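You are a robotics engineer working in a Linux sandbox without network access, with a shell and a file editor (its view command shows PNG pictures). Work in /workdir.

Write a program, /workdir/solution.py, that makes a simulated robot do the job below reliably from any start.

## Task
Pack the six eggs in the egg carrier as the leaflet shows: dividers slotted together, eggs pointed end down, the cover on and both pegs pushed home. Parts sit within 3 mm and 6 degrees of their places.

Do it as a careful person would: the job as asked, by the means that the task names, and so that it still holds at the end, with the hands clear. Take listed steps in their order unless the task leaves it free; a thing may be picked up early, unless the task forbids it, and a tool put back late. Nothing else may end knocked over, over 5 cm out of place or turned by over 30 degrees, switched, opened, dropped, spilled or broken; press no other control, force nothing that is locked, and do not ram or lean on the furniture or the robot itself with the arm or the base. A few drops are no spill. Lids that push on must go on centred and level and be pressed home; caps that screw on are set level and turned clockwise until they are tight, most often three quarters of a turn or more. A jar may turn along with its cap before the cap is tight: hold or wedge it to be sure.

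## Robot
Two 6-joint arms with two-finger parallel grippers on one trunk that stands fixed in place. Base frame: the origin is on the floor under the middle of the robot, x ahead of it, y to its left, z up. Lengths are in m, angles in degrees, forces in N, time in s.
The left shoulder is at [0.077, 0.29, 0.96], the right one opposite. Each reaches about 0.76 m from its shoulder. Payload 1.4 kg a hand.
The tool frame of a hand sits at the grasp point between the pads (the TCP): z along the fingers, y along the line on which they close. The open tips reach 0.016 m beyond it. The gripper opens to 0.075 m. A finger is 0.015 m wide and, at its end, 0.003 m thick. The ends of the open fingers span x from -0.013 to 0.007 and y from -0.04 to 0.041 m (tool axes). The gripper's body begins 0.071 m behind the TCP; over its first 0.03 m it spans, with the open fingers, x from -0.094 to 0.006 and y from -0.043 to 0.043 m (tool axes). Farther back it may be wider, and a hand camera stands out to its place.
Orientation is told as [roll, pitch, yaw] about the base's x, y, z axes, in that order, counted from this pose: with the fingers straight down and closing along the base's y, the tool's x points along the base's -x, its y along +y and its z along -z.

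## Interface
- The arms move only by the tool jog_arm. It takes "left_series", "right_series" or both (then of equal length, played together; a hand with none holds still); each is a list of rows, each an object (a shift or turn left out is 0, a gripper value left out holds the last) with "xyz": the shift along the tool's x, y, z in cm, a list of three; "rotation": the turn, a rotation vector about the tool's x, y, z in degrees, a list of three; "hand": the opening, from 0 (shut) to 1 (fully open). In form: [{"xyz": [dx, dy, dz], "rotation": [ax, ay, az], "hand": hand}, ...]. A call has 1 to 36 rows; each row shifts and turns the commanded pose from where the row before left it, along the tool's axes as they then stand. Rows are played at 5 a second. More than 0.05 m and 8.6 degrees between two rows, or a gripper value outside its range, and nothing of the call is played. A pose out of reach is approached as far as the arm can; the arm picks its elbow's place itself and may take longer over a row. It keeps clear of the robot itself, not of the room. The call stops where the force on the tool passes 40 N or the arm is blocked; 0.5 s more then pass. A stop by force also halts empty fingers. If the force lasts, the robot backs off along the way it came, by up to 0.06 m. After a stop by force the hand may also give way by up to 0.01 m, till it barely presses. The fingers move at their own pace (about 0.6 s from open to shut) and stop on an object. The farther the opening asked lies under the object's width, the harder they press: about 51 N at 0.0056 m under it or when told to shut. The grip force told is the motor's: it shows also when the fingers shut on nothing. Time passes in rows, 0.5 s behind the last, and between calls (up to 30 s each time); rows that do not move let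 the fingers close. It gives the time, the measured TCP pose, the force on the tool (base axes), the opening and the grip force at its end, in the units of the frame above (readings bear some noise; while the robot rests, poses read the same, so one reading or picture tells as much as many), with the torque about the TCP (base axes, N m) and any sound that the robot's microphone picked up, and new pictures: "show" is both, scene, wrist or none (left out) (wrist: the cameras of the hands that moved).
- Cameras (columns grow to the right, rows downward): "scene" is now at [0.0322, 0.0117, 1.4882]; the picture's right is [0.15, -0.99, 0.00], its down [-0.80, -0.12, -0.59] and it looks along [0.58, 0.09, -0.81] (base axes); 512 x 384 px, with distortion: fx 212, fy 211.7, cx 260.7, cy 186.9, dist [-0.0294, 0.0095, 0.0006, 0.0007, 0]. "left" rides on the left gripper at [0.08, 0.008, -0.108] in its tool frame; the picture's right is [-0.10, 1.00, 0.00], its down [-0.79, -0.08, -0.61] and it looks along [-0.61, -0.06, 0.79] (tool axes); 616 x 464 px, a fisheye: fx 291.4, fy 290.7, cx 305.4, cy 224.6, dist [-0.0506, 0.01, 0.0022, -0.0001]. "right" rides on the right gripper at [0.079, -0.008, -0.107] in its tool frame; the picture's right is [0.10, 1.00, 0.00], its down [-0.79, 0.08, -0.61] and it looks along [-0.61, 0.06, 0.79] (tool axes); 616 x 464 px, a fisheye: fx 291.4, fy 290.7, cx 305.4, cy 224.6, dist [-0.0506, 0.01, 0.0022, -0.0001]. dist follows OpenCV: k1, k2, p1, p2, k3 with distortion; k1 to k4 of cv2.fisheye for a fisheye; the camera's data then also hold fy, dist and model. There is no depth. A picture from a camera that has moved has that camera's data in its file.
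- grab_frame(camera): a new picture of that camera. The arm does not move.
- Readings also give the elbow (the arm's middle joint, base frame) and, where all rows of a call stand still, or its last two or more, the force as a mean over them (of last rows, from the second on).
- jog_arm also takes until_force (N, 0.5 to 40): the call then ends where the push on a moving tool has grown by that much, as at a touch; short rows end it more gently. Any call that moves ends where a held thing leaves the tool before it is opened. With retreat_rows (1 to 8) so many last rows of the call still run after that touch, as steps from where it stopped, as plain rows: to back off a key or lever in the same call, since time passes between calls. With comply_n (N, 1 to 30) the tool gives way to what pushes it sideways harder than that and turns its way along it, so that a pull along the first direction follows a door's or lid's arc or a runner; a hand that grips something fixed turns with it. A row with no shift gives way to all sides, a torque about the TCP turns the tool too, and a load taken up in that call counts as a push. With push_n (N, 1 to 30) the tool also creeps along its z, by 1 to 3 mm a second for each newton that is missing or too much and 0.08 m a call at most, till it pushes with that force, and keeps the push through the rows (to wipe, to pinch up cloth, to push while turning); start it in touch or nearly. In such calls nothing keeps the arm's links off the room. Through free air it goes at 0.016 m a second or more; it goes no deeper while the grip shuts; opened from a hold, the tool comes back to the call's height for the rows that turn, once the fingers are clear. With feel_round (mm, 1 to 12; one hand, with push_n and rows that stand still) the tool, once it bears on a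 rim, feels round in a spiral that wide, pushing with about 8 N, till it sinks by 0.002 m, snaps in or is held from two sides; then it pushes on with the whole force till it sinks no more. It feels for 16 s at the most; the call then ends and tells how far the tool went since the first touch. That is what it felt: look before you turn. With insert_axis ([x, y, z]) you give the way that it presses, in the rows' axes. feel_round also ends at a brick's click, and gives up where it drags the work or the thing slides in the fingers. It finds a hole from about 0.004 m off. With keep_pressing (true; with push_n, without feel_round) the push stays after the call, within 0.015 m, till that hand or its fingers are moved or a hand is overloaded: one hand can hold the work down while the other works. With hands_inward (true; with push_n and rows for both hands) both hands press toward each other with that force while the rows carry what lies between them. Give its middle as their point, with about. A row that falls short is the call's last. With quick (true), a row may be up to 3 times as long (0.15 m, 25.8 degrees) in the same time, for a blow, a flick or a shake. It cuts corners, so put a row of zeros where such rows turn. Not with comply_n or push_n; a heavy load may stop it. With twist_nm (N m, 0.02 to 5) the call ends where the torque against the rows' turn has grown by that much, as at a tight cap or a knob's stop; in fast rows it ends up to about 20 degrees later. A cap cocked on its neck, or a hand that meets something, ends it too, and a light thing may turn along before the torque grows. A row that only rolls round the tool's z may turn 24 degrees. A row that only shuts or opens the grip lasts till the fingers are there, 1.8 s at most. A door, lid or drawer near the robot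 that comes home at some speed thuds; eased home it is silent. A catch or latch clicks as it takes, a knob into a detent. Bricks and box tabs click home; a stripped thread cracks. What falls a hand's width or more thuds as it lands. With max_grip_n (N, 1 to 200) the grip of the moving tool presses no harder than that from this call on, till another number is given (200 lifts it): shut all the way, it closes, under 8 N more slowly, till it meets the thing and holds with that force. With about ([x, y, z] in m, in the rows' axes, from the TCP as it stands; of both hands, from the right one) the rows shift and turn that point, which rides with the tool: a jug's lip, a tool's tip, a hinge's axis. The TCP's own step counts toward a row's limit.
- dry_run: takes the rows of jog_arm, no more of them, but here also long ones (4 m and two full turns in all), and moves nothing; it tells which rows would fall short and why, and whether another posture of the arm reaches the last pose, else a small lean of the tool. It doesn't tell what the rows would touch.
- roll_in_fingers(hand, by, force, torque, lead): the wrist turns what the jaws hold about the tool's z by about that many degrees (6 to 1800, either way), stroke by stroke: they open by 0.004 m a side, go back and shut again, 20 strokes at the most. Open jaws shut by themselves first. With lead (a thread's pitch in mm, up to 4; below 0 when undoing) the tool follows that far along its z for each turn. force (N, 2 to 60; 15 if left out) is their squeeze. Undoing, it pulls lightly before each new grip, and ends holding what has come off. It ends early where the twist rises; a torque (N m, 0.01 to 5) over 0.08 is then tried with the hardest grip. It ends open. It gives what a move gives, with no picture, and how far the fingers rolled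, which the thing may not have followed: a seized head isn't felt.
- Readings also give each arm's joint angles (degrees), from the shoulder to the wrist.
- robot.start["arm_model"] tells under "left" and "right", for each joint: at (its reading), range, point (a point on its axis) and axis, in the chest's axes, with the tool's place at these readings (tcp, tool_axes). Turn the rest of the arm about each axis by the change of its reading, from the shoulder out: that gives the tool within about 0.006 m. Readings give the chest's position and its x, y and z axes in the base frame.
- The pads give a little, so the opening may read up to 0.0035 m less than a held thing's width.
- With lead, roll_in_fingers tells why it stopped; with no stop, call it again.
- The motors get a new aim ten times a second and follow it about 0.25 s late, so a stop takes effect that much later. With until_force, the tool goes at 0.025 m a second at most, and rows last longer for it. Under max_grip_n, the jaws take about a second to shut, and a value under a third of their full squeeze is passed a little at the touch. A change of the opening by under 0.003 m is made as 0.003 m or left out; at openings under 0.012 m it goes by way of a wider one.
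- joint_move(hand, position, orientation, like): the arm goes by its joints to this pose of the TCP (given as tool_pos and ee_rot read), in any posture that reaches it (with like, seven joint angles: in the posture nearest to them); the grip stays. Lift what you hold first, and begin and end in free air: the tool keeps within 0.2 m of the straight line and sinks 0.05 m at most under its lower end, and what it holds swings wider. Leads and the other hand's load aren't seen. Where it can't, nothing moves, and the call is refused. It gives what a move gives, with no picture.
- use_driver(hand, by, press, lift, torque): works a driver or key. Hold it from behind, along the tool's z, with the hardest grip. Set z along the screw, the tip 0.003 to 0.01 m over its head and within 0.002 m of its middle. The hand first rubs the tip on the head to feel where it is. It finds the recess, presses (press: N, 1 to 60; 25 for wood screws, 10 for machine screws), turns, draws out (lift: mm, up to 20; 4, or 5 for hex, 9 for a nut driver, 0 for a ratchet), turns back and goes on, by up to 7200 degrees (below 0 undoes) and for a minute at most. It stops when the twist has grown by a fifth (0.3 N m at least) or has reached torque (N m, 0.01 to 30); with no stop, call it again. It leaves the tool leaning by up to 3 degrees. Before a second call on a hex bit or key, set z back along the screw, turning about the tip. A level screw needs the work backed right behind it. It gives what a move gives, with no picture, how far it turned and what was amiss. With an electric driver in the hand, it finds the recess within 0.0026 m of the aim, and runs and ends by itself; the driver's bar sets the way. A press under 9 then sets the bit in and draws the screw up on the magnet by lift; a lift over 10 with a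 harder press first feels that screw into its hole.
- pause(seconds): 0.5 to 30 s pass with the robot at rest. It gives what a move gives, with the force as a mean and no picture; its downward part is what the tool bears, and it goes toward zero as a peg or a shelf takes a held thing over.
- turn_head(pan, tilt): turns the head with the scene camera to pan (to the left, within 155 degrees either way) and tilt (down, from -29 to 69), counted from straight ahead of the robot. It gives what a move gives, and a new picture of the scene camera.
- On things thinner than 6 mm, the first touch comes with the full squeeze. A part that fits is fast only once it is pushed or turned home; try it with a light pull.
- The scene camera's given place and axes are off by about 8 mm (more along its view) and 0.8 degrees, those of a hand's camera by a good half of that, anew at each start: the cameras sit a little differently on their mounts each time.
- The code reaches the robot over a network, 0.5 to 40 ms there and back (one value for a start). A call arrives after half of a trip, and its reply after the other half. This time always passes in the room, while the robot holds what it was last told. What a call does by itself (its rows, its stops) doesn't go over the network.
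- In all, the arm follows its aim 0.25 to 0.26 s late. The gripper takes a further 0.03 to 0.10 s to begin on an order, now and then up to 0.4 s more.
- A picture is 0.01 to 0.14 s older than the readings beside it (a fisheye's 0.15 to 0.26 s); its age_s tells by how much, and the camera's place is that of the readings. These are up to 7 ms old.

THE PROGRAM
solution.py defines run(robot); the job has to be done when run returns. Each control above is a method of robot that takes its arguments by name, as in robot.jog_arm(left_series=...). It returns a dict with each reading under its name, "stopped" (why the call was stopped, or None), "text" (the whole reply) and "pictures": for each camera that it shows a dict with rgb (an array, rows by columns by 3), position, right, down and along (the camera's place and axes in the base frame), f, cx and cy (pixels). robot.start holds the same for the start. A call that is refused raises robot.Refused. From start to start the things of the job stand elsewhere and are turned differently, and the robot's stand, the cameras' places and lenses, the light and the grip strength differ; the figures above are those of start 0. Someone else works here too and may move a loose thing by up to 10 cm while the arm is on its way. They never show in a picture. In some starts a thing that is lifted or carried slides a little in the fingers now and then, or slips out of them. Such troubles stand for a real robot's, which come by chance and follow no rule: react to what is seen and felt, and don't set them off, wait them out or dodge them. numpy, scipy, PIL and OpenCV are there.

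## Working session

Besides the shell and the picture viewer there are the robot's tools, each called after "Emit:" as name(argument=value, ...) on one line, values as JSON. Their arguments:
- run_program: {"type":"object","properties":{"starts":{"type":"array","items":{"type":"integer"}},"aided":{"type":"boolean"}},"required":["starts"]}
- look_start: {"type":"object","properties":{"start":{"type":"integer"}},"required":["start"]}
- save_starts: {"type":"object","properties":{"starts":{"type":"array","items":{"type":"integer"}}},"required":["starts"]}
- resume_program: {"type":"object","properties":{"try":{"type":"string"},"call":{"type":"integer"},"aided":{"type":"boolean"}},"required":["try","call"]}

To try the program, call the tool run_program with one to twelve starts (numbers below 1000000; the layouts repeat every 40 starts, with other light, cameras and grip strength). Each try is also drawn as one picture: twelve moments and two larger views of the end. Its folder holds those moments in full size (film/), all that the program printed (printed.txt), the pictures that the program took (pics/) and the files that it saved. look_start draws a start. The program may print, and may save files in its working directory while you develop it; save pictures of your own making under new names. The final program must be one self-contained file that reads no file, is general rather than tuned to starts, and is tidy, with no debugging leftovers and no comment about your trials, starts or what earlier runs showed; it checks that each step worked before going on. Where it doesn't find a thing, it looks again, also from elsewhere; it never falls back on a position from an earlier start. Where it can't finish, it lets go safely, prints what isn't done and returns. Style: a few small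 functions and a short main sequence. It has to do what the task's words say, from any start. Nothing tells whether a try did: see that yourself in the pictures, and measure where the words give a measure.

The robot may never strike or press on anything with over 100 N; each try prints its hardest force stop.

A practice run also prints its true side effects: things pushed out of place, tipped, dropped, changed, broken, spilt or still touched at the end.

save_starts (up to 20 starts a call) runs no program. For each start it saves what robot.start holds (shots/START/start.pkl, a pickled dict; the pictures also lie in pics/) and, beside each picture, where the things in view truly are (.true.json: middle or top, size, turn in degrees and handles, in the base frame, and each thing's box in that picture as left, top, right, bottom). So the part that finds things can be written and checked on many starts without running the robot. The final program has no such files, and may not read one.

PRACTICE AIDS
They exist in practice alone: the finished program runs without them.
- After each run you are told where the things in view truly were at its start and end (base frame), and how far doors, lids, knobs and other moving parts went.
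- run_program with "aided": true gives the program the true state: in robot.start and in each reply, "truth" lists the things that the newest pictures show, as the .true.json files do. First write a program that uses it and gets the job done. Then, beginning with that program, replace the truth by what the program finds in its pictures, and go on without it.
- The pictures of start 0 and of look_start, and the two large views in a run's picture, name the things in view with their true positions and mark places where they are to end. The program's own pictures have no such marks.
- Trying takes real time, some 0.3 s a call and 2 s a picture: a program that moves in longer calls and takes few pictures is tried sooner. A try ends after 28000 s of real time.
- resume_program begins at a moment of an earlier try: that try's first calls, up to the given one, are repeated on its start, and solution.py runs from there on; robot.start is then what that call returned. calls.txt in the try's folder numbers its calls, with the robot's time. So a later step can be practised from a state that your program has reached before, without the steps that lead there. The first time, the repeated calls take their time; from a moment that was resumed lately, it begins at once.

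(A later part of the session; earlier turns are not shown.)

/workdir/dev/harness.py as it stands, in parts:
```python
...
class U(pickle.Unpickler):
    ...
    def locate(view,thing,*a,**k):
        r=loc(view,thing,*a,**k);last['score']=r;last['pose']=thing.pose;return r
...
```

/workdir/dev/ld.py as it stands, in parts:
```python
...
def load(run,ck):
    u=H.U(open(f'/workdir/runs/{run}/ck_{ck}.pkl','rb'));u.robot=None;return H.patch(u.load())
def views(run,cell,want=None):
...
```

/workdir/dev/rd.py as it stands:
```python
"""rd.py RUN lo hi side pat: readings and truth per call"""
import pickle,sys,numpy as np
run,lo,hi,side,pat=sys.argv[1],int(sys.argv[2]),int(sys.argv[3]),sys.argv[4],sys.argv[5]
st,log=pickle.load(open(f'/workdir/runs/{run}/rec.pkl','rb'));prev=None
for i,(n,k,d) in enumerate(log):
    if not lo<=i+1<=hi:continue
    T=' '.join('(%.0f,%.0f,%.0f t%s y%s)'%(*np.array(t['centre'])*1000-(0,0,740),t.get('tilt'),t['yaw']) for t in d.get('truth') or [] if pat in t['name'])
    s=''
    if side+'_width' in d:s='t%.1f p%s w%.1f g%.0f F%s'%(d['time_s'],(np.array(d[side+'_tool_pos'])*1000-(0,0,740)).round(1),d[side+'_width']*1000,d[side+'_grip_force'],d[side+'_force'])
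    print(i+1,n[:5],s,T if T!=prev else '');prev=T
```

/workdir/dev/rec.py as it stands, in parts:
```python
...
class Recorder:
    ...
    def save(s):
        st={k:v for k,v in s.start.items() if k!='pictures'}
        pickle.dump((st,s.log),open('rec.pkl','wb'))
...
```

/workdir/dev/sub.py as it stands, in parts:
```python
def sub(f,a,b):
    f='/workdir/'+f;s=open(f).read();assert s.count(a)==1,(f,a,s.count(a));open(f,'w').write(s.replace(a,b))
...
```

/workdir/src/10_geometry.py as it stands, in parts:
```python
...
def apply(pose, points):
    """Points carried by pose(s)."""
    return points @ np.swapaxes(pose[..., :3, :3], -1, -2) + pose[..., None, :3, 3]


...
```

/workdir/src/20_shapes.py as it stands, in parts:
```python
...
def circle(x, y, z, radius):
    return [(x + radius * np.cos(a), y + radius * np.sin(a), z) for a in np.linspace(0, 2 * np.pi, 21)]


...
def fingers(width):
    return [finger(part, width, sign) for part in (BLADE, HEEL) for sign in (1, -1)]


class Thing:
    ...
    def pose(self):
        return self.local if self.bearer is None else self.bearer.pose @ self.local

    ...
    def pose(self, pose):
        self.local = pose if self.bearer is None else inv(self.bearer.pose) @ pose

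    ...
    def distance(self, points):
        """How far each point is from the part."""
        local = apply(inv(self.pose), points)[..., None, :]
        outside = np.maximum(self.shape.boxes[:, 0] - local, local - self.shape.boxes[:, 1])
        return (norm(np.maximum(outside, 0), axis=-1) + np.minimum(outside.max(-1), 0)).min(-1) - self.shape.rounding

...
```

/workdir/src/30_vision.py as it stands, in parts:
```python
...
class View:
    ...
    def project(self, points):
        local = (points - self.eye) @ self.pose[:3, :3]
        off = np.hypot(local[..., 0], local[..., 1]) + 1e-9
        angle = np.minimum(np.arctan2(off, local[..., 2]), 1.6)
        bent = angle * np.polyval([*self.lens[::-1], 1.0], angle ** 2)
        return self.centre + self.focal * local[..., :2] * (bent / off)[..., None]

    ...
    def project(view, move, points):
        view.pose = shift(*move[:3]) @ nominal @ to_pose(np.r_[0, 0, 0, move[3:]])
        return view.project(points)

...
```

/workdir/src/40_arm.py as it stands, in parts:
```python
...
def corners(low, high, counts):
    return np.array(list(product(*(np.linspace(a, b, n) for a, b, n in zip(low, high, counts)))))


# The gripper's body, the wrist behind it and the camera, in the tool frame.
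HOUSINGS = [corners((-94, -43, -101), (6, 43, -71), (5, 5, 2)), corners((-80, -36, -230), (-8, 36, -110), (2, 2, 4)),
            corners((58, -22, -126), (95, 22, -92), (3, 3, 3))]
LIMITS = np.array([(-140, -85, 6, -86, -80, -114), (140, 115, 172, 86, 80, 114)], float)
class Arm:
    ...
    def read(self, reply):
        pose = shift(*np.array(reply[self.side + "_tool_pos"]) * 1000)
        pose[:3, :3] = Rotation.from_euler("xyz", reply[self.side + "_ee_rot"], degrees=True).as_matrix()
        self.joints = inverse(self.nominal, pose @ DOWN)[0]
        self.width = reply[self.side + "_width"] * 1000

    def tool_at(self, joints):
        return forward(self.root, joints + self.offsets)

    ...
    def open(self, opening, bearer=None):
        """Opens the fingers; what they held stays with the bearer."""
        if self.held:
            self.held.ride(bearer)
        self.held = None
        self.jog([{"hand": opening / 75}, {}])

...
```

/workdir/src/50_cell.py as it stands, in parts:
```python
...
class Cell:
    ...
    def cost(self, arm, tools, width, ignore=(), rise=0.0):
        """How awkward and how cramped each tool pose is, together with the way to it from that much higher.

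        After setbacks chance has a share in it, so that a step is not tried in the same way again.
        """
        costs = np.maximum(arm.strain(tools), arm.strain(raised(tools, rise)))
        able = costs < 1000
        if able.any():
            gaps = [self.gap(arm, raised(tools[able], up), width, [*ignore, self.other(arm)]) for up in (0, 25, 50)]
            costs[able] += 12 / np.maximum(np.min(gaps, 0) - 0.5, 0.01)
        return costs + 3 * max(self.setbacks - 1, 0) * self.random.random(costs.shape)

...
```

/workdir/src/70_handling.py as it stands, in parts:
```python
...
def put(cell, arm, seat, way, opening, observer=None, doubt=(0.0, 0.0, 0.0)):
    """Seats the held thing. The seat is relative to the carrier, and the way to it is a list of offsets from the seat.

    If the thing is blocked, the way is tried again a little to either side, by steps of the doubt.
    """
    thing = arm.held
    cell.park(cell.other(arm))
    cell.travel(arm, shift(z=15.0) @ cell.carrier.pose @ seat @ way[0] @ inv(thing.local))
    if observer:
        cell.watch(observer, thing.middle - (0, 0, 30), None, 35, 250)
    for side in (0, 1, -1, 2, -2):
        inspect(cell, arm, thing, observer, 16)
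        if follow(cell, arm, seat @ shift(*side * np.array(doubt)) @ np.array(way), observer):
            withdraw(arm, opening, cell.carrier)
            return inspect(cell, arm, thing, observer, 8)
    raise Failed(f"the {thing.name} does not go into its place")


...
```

View /workdir/pics/m.png

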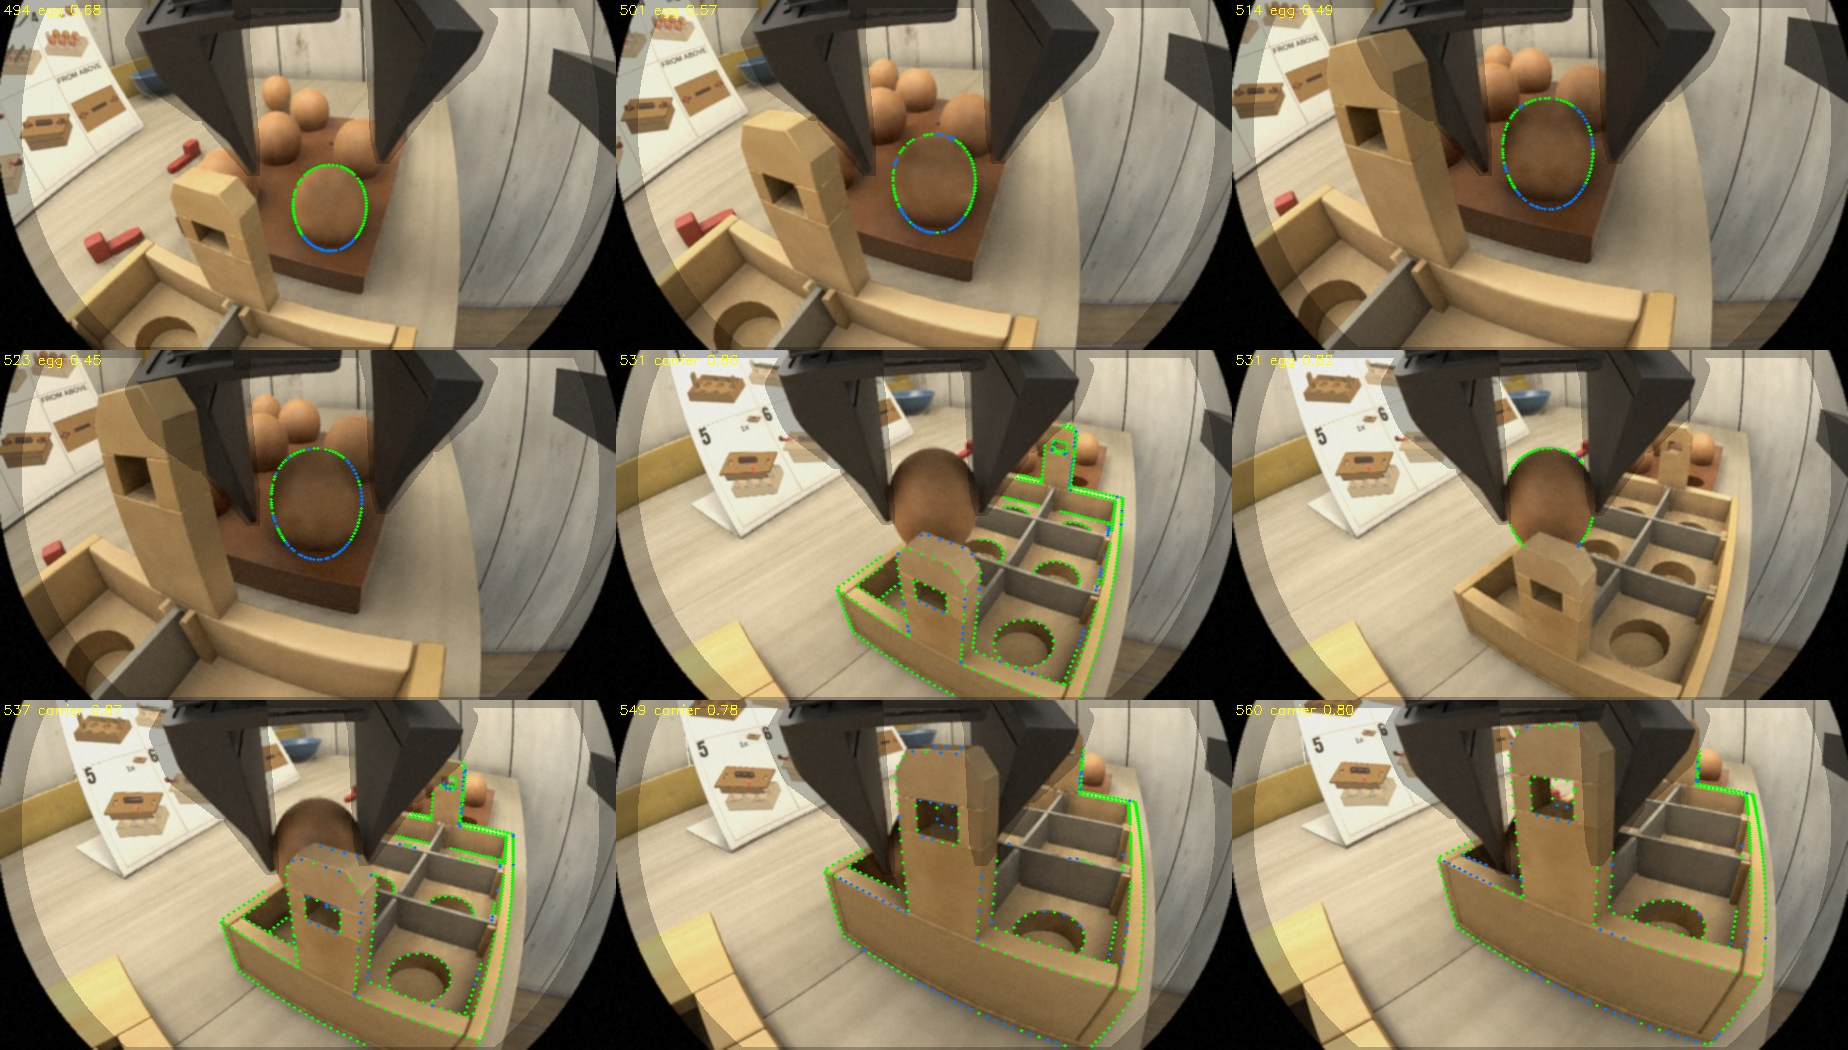

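```bash
cd /workdir && cat dev/ld.py; cat > dev/b1.py <<'E'
"""b1.py RUN ck call side: nearest things to each part of the hand, with the carrier's true pose"""
from ld import *
run,ck,call,side=sys.argv[1],sys.argv[2],int(sys.argv[3]),sys.argv[4]
cell,log=load(run,ck)
arm=getattr(cell,side)
for c in range(call-6,call+1):
    r=log[c-1][2]
    if side+'_force' in r:
        arm.read(r);print(c,log[c-1][0],r[side+'_force'],arm.pose[:3,3].round(1),arm.width)
v=views(cell,log,call) if False else None
E
python3 dev/b1.py 035_start5 5 559 left
```

```text
from lib import *
import harness as H
def load(run,ck):
    u=H.U(open(f'/workdir/runs/{run}/ck_{ck}.pkl','rb'));u.robot=None;return H.patch(u.load())
def views(run,cell,want=None):
    r=Replay(f'/workdir/runs/{run}');V={};k=len(r.files)-sum(len(d['pictures']) for n,kw,d in r.log)
    for i,(n,kw,d) in enumerate(r.log):
        if 'left_width' in d:cell.left.read(d);cell.right.read(d)
        for c,p in d['pictures'].items():
            if want is None or i+1 in want:
                p=dict(p,rgb=np.array(Image.open(r.files[k]).convert('RGB')));a=getattr(cell,c);V[i+1]=View(a,p,cell.other(a));V[i+1].truth=d.get('truth')
            k+=1
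    return VTraceback (most recent call last):
  File "/workdir/dev/b1.py", line 4, in <module>
    cell,log=load(run,ck)
    ^^^^^^^^
TypeError: cannot unpack non-iterable Cell object
```

```bash
cd /workdir && cat > dev/b1.py <<'E'
"""b1.py RUN ck call side: nearest things to each part of the hand"""
from ld import *
run,ck,call,side=sys.argv[1],sys.argv[2],int(sys.argv[3]),sys.argv[4]
cell=load(run,ck);arm=getattr(cell,side)
v=views(run,cell,[call])[call];arm.joints,arm.width=v.joints,v.width
print(locate(v,cell.carrier,16,5,cell.things))
fit([v],{cell.carrier:(cell.carrier.pose,CARRIER_DOUBT)},cell.things)
for nm,part in zip(['blade+','blade-','heel+','heel-','body','wrist','cam'],fingers(arm.width)+HOUSINGS):
    p=apply(arm.pose,part)
    for t in cell.things:
        d=t.distance(p)
        if d.min()<8:print(nm,t.name,d.min().round(1),'tool',part[d.argmin()].round(1),'carrier',apply(inv(cell.carrier.pose),p)[d.argmin()].round(1))
E
python3 dev/b1.py 035_start5 5 560 left;python3 dev/b1.py 035_start5 5 779 left; python3 dev/rd.py 035_start5 549 560 left egg | cut -c1-200
```

```text
0.8100890207715133
blade+ carrier 5.4 tool [ 6.  25.9  5.1] carrier [-87.6  44.7  43.5]
blade- divider 4.7 tool [  6.  -25.9   5.1] carrier [-52.9   6.2  43.5]
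body carrier 7.5 tool [  6.   0. -71.] carrier [-98.4  -0.1 109.5]
0.7797619047619048
blade+ carrier 6.9 tool [-8.5 24.  15.6] carrier [-71.   55.1  42.3]
blade- divider 4.6 tool [  6.  -25.9   5.1] carrier [-50.8   6.1  43.7]
blade- divider 6.3 tool [ -8.5 -24.   15.6] carrier [-38.8  19.4  42. ]
heel+ carrier 6.6 tool [  6.   21.  -58.8] carrier [-106.1   19.1   99. ]
body carrier 7.4 tool [  6.   0. -71.] carrier [-96.6  -0.8 109.4]
549 grab_  (405,0,51 t0 y91.0) (435,65,45 t1 y-74.0) (472,-175,34 t0 y-90.0) (397,-250,34 t0 y-90.0) (472,-250,34 t0 y-90.0) (560,-407,28 t0 y106.0) (472,-325,34 t0 y-90.0)
550 jog_a t521.7 p[431.2  56.4  64.6] w42.1 g13 F[1.2, -0.9, 0.4] (405,0,51 t0 y91.0) (435,64,44 t1 y-74.0) (472,-175,34 t0 y-90.0) (397,-250,34 t0 y-90.0) (472,-250,34 t0 y-90.0) (560,-407,28 t0 y106
551 jog_a t522.4 p[431.   57.6  59.4] w42.1 g14 F[0.6, -0.2, 0.6] (405,0,51 t0 y91.0) (434,65,39 t1 y-74.0) (472,-175,34 t0 y-90.0) (397,-250,34 t0 y-90.0) (472,-250,34 t0 y-90.0) (560,-407,28 t0 y106
552 jog_a t523.2 p[430.7  57.1  59. ] w42.1 g14 F[-1.6, 1.7, 3.5] (405,0,51 t0 y91.0) (434,65,38 t1 y-74.0) (472,-175,34 t0 y-90.0) (397,-250,34 t0 y-90.0) (472,-250,34 t0 y-90.0) (560,-407,28 t0 y106
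553 jog_a t523.9 p[430.9  57.3  58.8] w42.1 g14 F[-2.9, 1.5, 4.4] 
554 jog_a t524.7 p[431.1  56.8  59. ] w42.1 g14 F[-1.8, 2.2, 7.3] (405,0,51 t0 y91.0) (435,65,39 t1 y-74.0) (472,-175,34 t0 y-90.0) (397,-250,34 t0 y-90.0) (472,-250,34 t0 y-90.0) (560,-407,28 t0 y106
555 jog_a t525.4 p[431.   56.9  58.6] w42.1 g14 F[-2.7, 2.3, 6.9] 
556 jog_a t526.1 p[431.1  57.   58.5] w42.1 g13 F[-3.5, 3.0, 7.3] 
557 jog_a t526.9 p[431.1  57.   58.5] w42.1 g14 F[-4.0, 2.2, 7.2] 
558 jog_a t527.8 p[430.8  56.2  58.5] w42.1 g14 F[-9.1, 6.4, 10.6] 
559 pause t528.8 p[431.1  56.7  58.7] w42.1 g13 F[-4.2, 3.9, 7.2] 
560 grab_  
```

```bash
cd /workdir && cat > /tmp/t.py <<'E'
import sys;sys.path.insert(0,'/workdir/dev')
from ld import *
run='035_start5';cell=load(run,5);arm=cell.left
st,log=pickle.load(open(f'/workdir/runs/{run}/rec.pkl','rb'))
for c in [548,550,551,554,556,557,558,559,600,601,645,688,730,778,823,913,957,1094]:
    r=log[c-1][2]
    if 'left_force' in r:
        arm.read(r);R=arm.pose[:3,:3];F=np.array(r['left_force'])@R;T=np.array(r['left_ft_torque'])@R
        print(c,F.round(1),T.round(2),'nearest pt on line',(np.cross(F,T)/(F@F)*1000).round(0),'up',(np.array([0,0,1])@R).round(2))
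E
python3 /tmp/t.py; ls runs/035_start5/film
```

```text
548 [-0.6 -0.3  0.1] [-0.05 -0.03 -0.02] nearest pt on line [ 19. -36.  16.] up [-0.5  -0.   -0.86]
550 [-1.5  0.3  0.4] [0.   0.06 0.01] nearest pt on line [ -9.   7. -39.] up [-0.51 -0.   -0.86]
551 [-0.8  0.3 -0.2] [-0.06  0.06 -0.01] nearest pt on line [ 13.   2. -38.] up [-0.5  -0.01 -0.87]
554 [-1.2  0.2 -7.7] [ 0.11  0.21 -0.02] nearest pt on line [ 26. -15.  -5.] up [-0.5   0.01 -0.86]
556 [ 0.3 -0.5 -8.6] [ 0.02  0.19 -0.08] nearest pt on line [22. -2.  1.] up [-0.5   0.   -0.86]
557 [ 0.1 -1.4 -8.4] [ 0.    0.21 -0.07] nearest pt on line [26. -0.  0.] up [-0.5   0.   -0.86]
558 [  4.1  -2.3 -14.6] [-0.13  0.13  0.02] nearest pt on line [8. 8. 1.] up [-0.5   0.   -0.86]
559 [ 1.3 -0.4 -9.1] [-0.05  0.11  0.01] nearest pt on line [12.  5.  1.] up [-0.5   0.   -0.86]
600 [ 0.1 -1.6 -8.5] [-0.07  0.24 -0.05] nearest pt on line [28.  8. -1.] up [-0.5   0.   -0.86]
601 [-0.2 -0.9 -8.2] [-0.11  0.27 -0.07] nearest pt on line [33. 13. -2.] up [-0.5   0.   -0.86]
645 [ 0.6 -0.3 -6.7] [-0.12  0.22 -0.03] nearest pt on line [32. 19.  2.] up [-0.51 -0.   -0.86]
688 [-0.5 -1.5 -6.9] [-0.04  0.23 -0.02] nearest pt on line [33.  6. -3.] up [-0.51 -0.   -0.86]
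730 [-2.7 -0.6 -7.9] [-0.06  0.33 -0.04] nearest pt on line [ 37.   5. -13.] up [-0.51  0.   -0.86]
778 [-1.1 -1.1 -7. ] [-0.03  0.23  0.01] nearest pt on line [32.  4. -6.] up [-0.51  0.   -0.86]
823 [-1.2  0.4 -5.3] [ 0.03  0.3  -0.03] nearest pt on line [ 52.  -7. -12.] up [-0.51  0.   -0.86]
913 [-3.3 -0.4 -7.1] [ 0.02  0.34 -0.06] nearest pt on line [ 40.  -6. -18.] up [-0.51  0.   -0.86]
957 [-1.6 -0.7 -8.2] [ 0.01  0.3  -0.03] nearest pt on line [36. -1. -7.] up [-0.5   0.   -0.86]
1094 [ 0.7 -1.6 -8.5] [-0.05  0.24 -0.01] nearest pt on line [27.  6.  1.] up [-0.5   0.   -0.87]
00_0s.png
01_56s.png
02_116s.png
03_193s.png
04_301s.png
05_459s.png
06_626s.png
07_811s.png
08_1000s.png
09_1229s.png
10_1512s.png
11_1812s.png
```

```bash
cd /workdir && cat > /tmp/t.py <<'E'
import sys;sys.path.insert(0,'/workdir/dev')
from ld import *
run='035_start5';cell=load(run,5)
V=views(run,cell,[494,531,560,443,1106,1058,1095])
ims=[]
for c in (494,531,443,560):
    v=V[c];im=np.clip(255*(v.rgb/255)**0.5,0,255).astype(np.uint8);im=cv2.resize(im,None,fx=2,fy=2)
    T=v.arm.tool_at(v.joints)
    for z,col in((-71,(255,0,0)),(-62,(0,255,0)),(-55,(0,0,255))):
        for p in v.project(apply(T,np.array([(6,y,z) for y in range(-40,41,5)],float))):cv2.circle(im,tuple((2*p+.5).astype(int).tolist()),2,col,-1)
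    ims.append(im[380:928,150:1100][::-1,::-1]);print(c,v.arm.side,v.width)
Image.fromarray(np.vstack([np.hstack(ims[:2]),np.hstack(ims[2:])])).save('pics/m.png')
E
python3 /tmp/t.py
```

```text
494 left 60.1
531 left 42.1
443 right 75.0
560 left 42.1
```

View /workdir/pics/m.png

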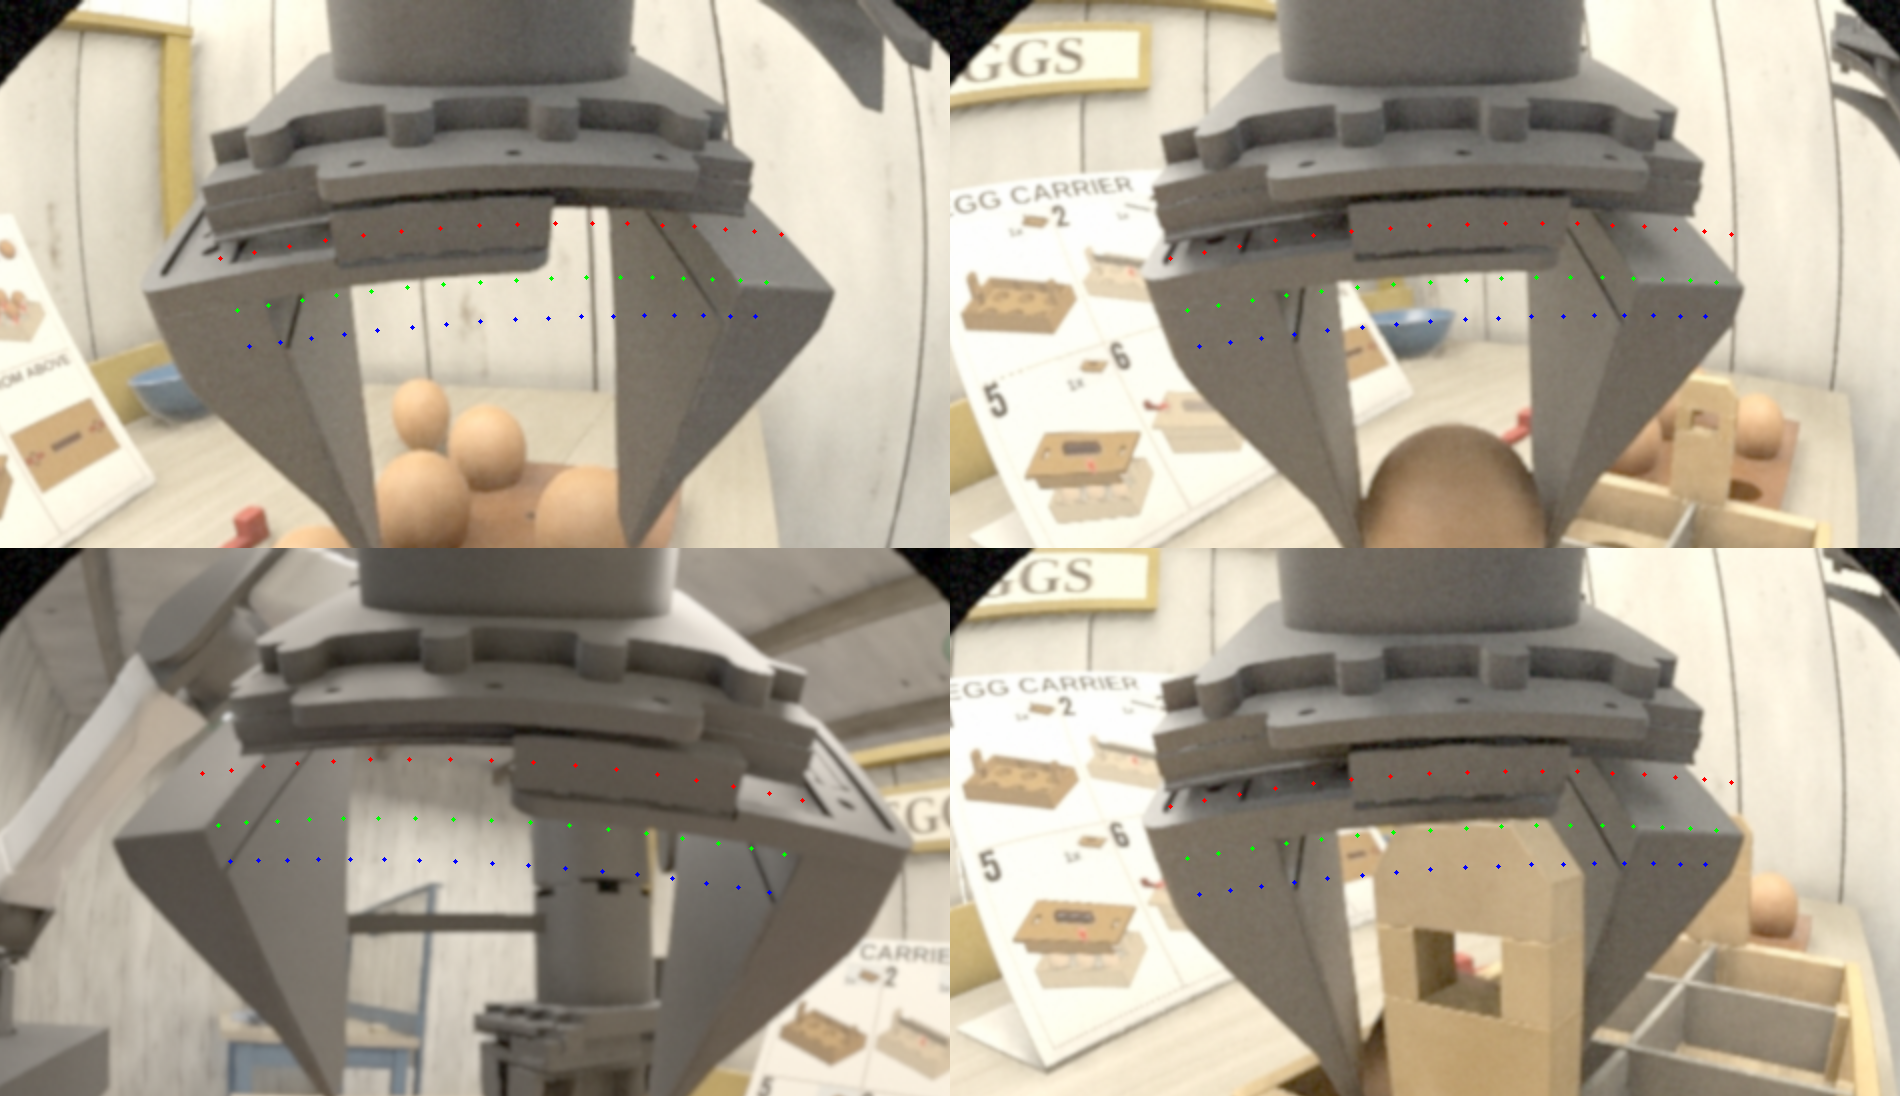

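```bash
cd /workdir && python3 - <<'E'
import sys;sys.path.insert(0,'/workdir/dev')
from sub import *
sub('src/40_arm.py','''# The gripper's body, the wrist behind it and the camera, in the tool frame.
HOUSINGS = [corners((-94, -43, -101), (6, 43, -71), (5, 5, 2)), corners((-80, -36, -230), (-8, 36, -110), (2, 2, 4)),
            corners((58, -22, -126), (95, 22, -92), (3, 3, 3))]''','''# The fingers' carriages, the gripper's body, the wrist behind it and the camera, in the tool frame.
HOUSINGS = [corners((-93, -30, -62), (6, 30, -62), (9, 6, 1)), corners((-94, -43, -101), (6, 43, -71), (5, 5, 2)),
            corners((-80, -36, -230), (-8, 36, -110), (2, 2, 4)), corners((58, -22, -126), (95, 22, -92), (3, 3, 3))]''')
sub('src/70_handling.py','for side in (0, 1, -1, 2, -2):','for side in (0, 1, -1, 2, -2) if any(doubt) else (0, 0):')
sub('src/50_cell.py','return costs + 3 * max','return costs + 5 * max')
E
cat dev/sub.py dev/p1.py; time python3 dev/p1.py $(seq 0 19) > /tmp/p1a.txt & (cd /workdir; python3 dev/p1.py $(seq 20 39) > /tmp/p1b.txt); wait; cat /tmp/p1a.txt /tmp/p1b.txt | cut -c1-200
```

```text
def sub(f,a,b):
    f='/workdir/'+f;s=open(f).read();assert s.count(a)==1,(f,a,s.count(a));open(f,'w').write(s.replace(a,b))
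def cut(f,a,b,new):
    f='/workdir/'+f;s=open(f).read();i=s.index(a);j=s.index(b,i+1) if b else len(s);open(f,'w').write(s[:i]+new+s[j:])
"""p1.py layouts: plans of the whole job, without the robot"""
from t7 import *
def pit(tool):return np.degrees(np.arccos(-tool[2,2]))
for s in map(int,sys.argv[1:]):
    cell=fake_cell(s);C=cell.carrier;cell.wall=cell.tray.middle[1]-350;cell.rack.shape=RACK;r=[];t0=time.time()
    C.pose=plan_drag(cell)[3][-1]
    for (shape,_),seat in zip(RACK_SLOTS,DIVIDER_SEATS):cell.things.append(Thing('divider',shape,seat,C))
    for n in range(6):
        cup=max(cell.vacant("egg",EGG_SEATS),key=lambda cup:norm((C.pose@cup)[:3,3]-cell.right.root));loose=cell.loose('egg')
        eggs={arm:min(loose,key=lambda egg:norm(egg.middle-arm.root)+norm(egg.middle-C.middle)) for arm in cell.arms}
        c,arm,g,seat=min((plan_egg(cell,a,e,cup) for a,e in eggs.items()),key=lambda p:p[0]);e=eggs[arm]
        r.append('%s%.0f p%.0f g%.1f'%(arm.side[0],c,pit(g),cell.gap(arm,(C.pose@seat@g)[None],51,[e,cell.other(arm)])[0]));e.bearer,e.local,e.seated=C,seat,True
    rg=[]
    for e in cell.all('egg'):
        e.seated=False;rg.append('%.0f'%min(plan_egg(cell,a,e,e.local)[0] for a in cell.arms));e.seated=True
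    print(s,*r,'| again',*rg,'%.0fs'%(time.time()-t0),sep='  ',flush=True)
0  l15 p22 g1.7  r10 p22 g1.6  r10 p22 g2.1  r16 p12 g1.6  r10 p22 g1.6  r11 p22 g1.3  | again  26  20  18  24  23  19  18s
1  l16 p22 g1.3  l10 p22 g1.8  r11 p22 g1.7  r12 p22 g1.2  r14 p22 g2.0  r12 p22 g1.7  | again  24  22  21  20  20  18  16s
2  l16 p22 g1.4  l10 p22 g1.7  l10 p22 g1.7  r11 p22 g1.4  l12 p22 g1.5  r11 p12 g1.3  | again  25  18  18  20  19  20  18s
3  r11 p22 g1.6  r9 p22 g1.8  r9 p22 g1.9  r14 p22 g1.9  r10 p22 g1.6  r10 p22 g1.8  | again  21  18  17  21  17  18  18s
4  l16 p22 g1.4  r11 p22 g1.6  r11 p22 g1.6  r11 p22 g1.4  r16 p22 g1.4  r11 p22 g1.5  | again  22  17  19  20  19  20  17s
5  r31 p22 g0.8  r10 p22 g2.0  r10 p22 g1.5  r14 p22 g1.8  r11 p22 g1.3  r11 p22 g1.5  | again  24  17  18  24  17  17  18s
6  l15 p22 g1.7  r10 p22 g1.6  r10 p22 g2.1  r16 p12 g1.6  r10 p22 g1.6  r11 p22 g1.3  | again  26  20  18  24  23  19  18s
7  l16 p22 g1.3  r11 p22 g1.4  r11 p22 g1.4  r9 p22 g1.8  r16 p12 g1.7  r10 p22 g2.0  | again  23  17  17  17  18  19  19s
8  r12 p22 g1.7  r9 p22 g1.8  r9 p22 g1.8  r10 p22 g1.8  r15 p22 g1.5  r11 p12 g1.5  | again  21  20  17  20  23  18  19s
9  r11 p22 g2.0  r11 p22 g1.4  r11 p12 g1.6  r14 p22 g1.6  r9 p22 g1.8  r11 p22 g1.3  | again  23  20  19  20  23  19  19s
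10  r11 p22 g2.0  r11 p22 g1.4  r11 p12 g1.6  r14 p22 g1.6  r9 p22 g1.8  r11 p22 g1.3  | again  23  20  19  20  23  19  19s
11  l16 p22 g1.4  r11 p22 g1.6  r12 p22 g1.4  r11 p22 g1.4  r15 p22 g1.5  r14 p22 g1.3  | again  22  20  19  19  17  20  17s
12  l14 p22 g2.0  l10 p22 g2.0  l11 p22 g1.6  r9 p22 g1.9  r15 p22 g1.5  r12 p12 g1.6  | again  24  17  19  20  22  18  19s
13  l16 p22 g1.4  r11 p22 g1.6  r11 p22 g1.6  r11 p22 g1.4  r16 p22 g1.4  r11 p22 g1.5  | again  22  17  19  20  19  20  18s
14  l16 p22 g1.3  l10 p22 g1.6  l10 p22 g1.9  r9 p22 g1.9  l13 p22 g1.5  r11 p22 g2.0  | again  25  18  18  19  20  20  19s
15  r11 p22 g1.6  r9 p22 g1.8  r9 p22 g1.9  r14 p22 g1.9  r10 p22 g1.6  r10 p22 g1.9  | again  21  18  17  21  18  17  19s
16  l14 p22 g1.9  l10 p22 g1.9  l10 p22 g1.8  l10 p22 g1.8  l14 p22 g1.3  r12 p12 g1.5  | again  24  17  19  21  18  19  18s
17  r11 p22 g1.6  r9 p22 g1.8  r9 p22 g1.9  r14 p22 g1.9  r10 p22 g1.6  r10 p22 g1.8  | again  21  18  17  21  17  18  19s
18  l15 p22 g1.4  l10 p22 g1.6  l10 p22 g1.7  r11 p22 g1.4  l12 p22 g1.5  r12 p12 g1.2  | again  22  23  18  22  17  18  18s
19  l14 p22 g2.0  l10 p22 g1.6  l10 p22 g1.6  l12 p22 g1.2  l11 p22 g2.0  l11 p22 g1.7  | again  23  17  19  21  18  19  18s
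20  r31 p22 g0.8  r10 p22 g2.0  r10 p22 g1.5  r15 p22 g1.4  r9 p22 g1.8  r11 p12 g1.6  | again  24  17  18  17  24  17  18s
21  r31 p22 g0.8  r10 p22 g2.0  r10 p22 g2.1  r16 p22 g1.2  r9 p22 g1.9  r49 p30 g0.2  | again  24  17  18  17  17  24  18s
22  l16 p22 g1.3  l9 p22 g1.8  l10 p22 g1.9  r9 p22 g1.9  l13 p22 g1.5  r11 p22 g2.0  | again  25  18  18  19  20  20  18s
23  r11 p22 g2.0  r11 p22 g1.4  r11 p12 g1.6  r14 p22 g2.0  r11 p12 g1.7  r11 p12 g1.5  | again  23  20  19  23  19  20  19s
24  l15 p22 g1.7  r10 p22 g1.6  r10 p22 g2.1  r16 p12 g1.6  r10 p22 g1.6  r11 p22 g1.3  | again  26  20  18  24  23  19  17s
25  r11 p22 g1.4  r10 p22 g1.4  r9 p22 g1.8  r15 p22 g1.4  r10 p22 g1.6  r11 p22 g1.5  | again  21  21  18  17  17  18  18s
26  l16 p22 g1.4  l11 p22 g1.4  l10 p22 g1.7  r11 p22 g1.4  l12 p22 g1.5  r11 p12 g1.3  | again  25  18  18  20  19  20  18s
27  r12 p12 g1.7  l11 p22 g1.9  r10 p22 g1.9  r15 p22 g1.4  r10 p12 g1.6  r10 p22 g1.7  | again  21  18  17  21  17  18  19s
28  r11 p22 g2.0  r11 p22 g1.4  r11 p12 g1.6  r14 p22 g2.0  r11 p12 g1.7  r9 p22 g1.8  | again  23  20  19  23  19  20  18s
29  l16 p22 g1.4  r11 p22 g1.6  r11 p22 g1.6  r11 p22 g1.4  r15 p22 g1.5  r12 p22 g1.4  | again  22  17  19  19  20  20  17s
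30  l16 p22 g1.3  r11 p22 g1.4  r11 p22 g1.4  r9 p22 g1.8  r15 p22 g1.6  r10 p22 g2.0  | again  23  18  17  17  19  17  19s
31  l15 p22 g1.4  l11 p22 g1.4  l10 p22 g1.7  r12 p22 g1.2  r14 p22 g1.6  r11 p22 g1.9  | again  22  23  18  17  18  22  18s
32  r12 p12 g1.7  l11 p22 g1.9  r10 p22 g1.9  r15 p22 g1.4  r10 p12 g1.6  r10 p22 g1.7  | again  21  18  17  21  17  18  20s
33  l16 p22 g1.4  r11 p22 g1.4  l10 p22 g1.6  r11 p22 g1.2  r14 p22 g2.0  r11 p22 g1.4  | again  25  18  18  19  20  20  19s
34  r11 p22 g1.9  r9 p22 g1.9  r11 p12 g1.6  r14 p22 g1.9  r10 p22 g1.5  r10 p22 g1.8  | again  23  20  19  23  19  20  19s
35  r12 p22 g1.7  r9 p22 g1.8  r9 p22 g1.8  r11 p22 g1.3  r15 p22 g1.3  r10 p22 g1.5  | again  21  20  17  23  18  20  19s
36  r31 p22 g0.8  r10 p22 g2.0  r10 p22 g1.5  r15 p22 g1.4  r9 p22 g1.8  r11 p12 g1.6  | again  24  17  18  17  24  17  19s
37  l16 p22 g1.4  r11 p22 g1.6  r11 p22 g1.6  r11 p22 g1.4  r16 p22 g1.4  r11 p22 g1.5  | again  22  17  19  20  19  20  18s
38  l14 p22 g1.9  l9 p22 g2.0  l10 p22 g1.8  l10 p22 g1.8  l14 p22 g1.3  r12 p12 g1.5  | again  24  17  19  21  18  19  18s
39  l16 p22 g1.4  l11 p22 g1.4  l10 p22 g1.7  r12 p22 g1.2  r14 p22 g1.6  r11 p22 g1.4  | again  25  18  18  19  20  20  19s
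real	6m4.785s
user	5m30.659s
sys	0m31.678s
```

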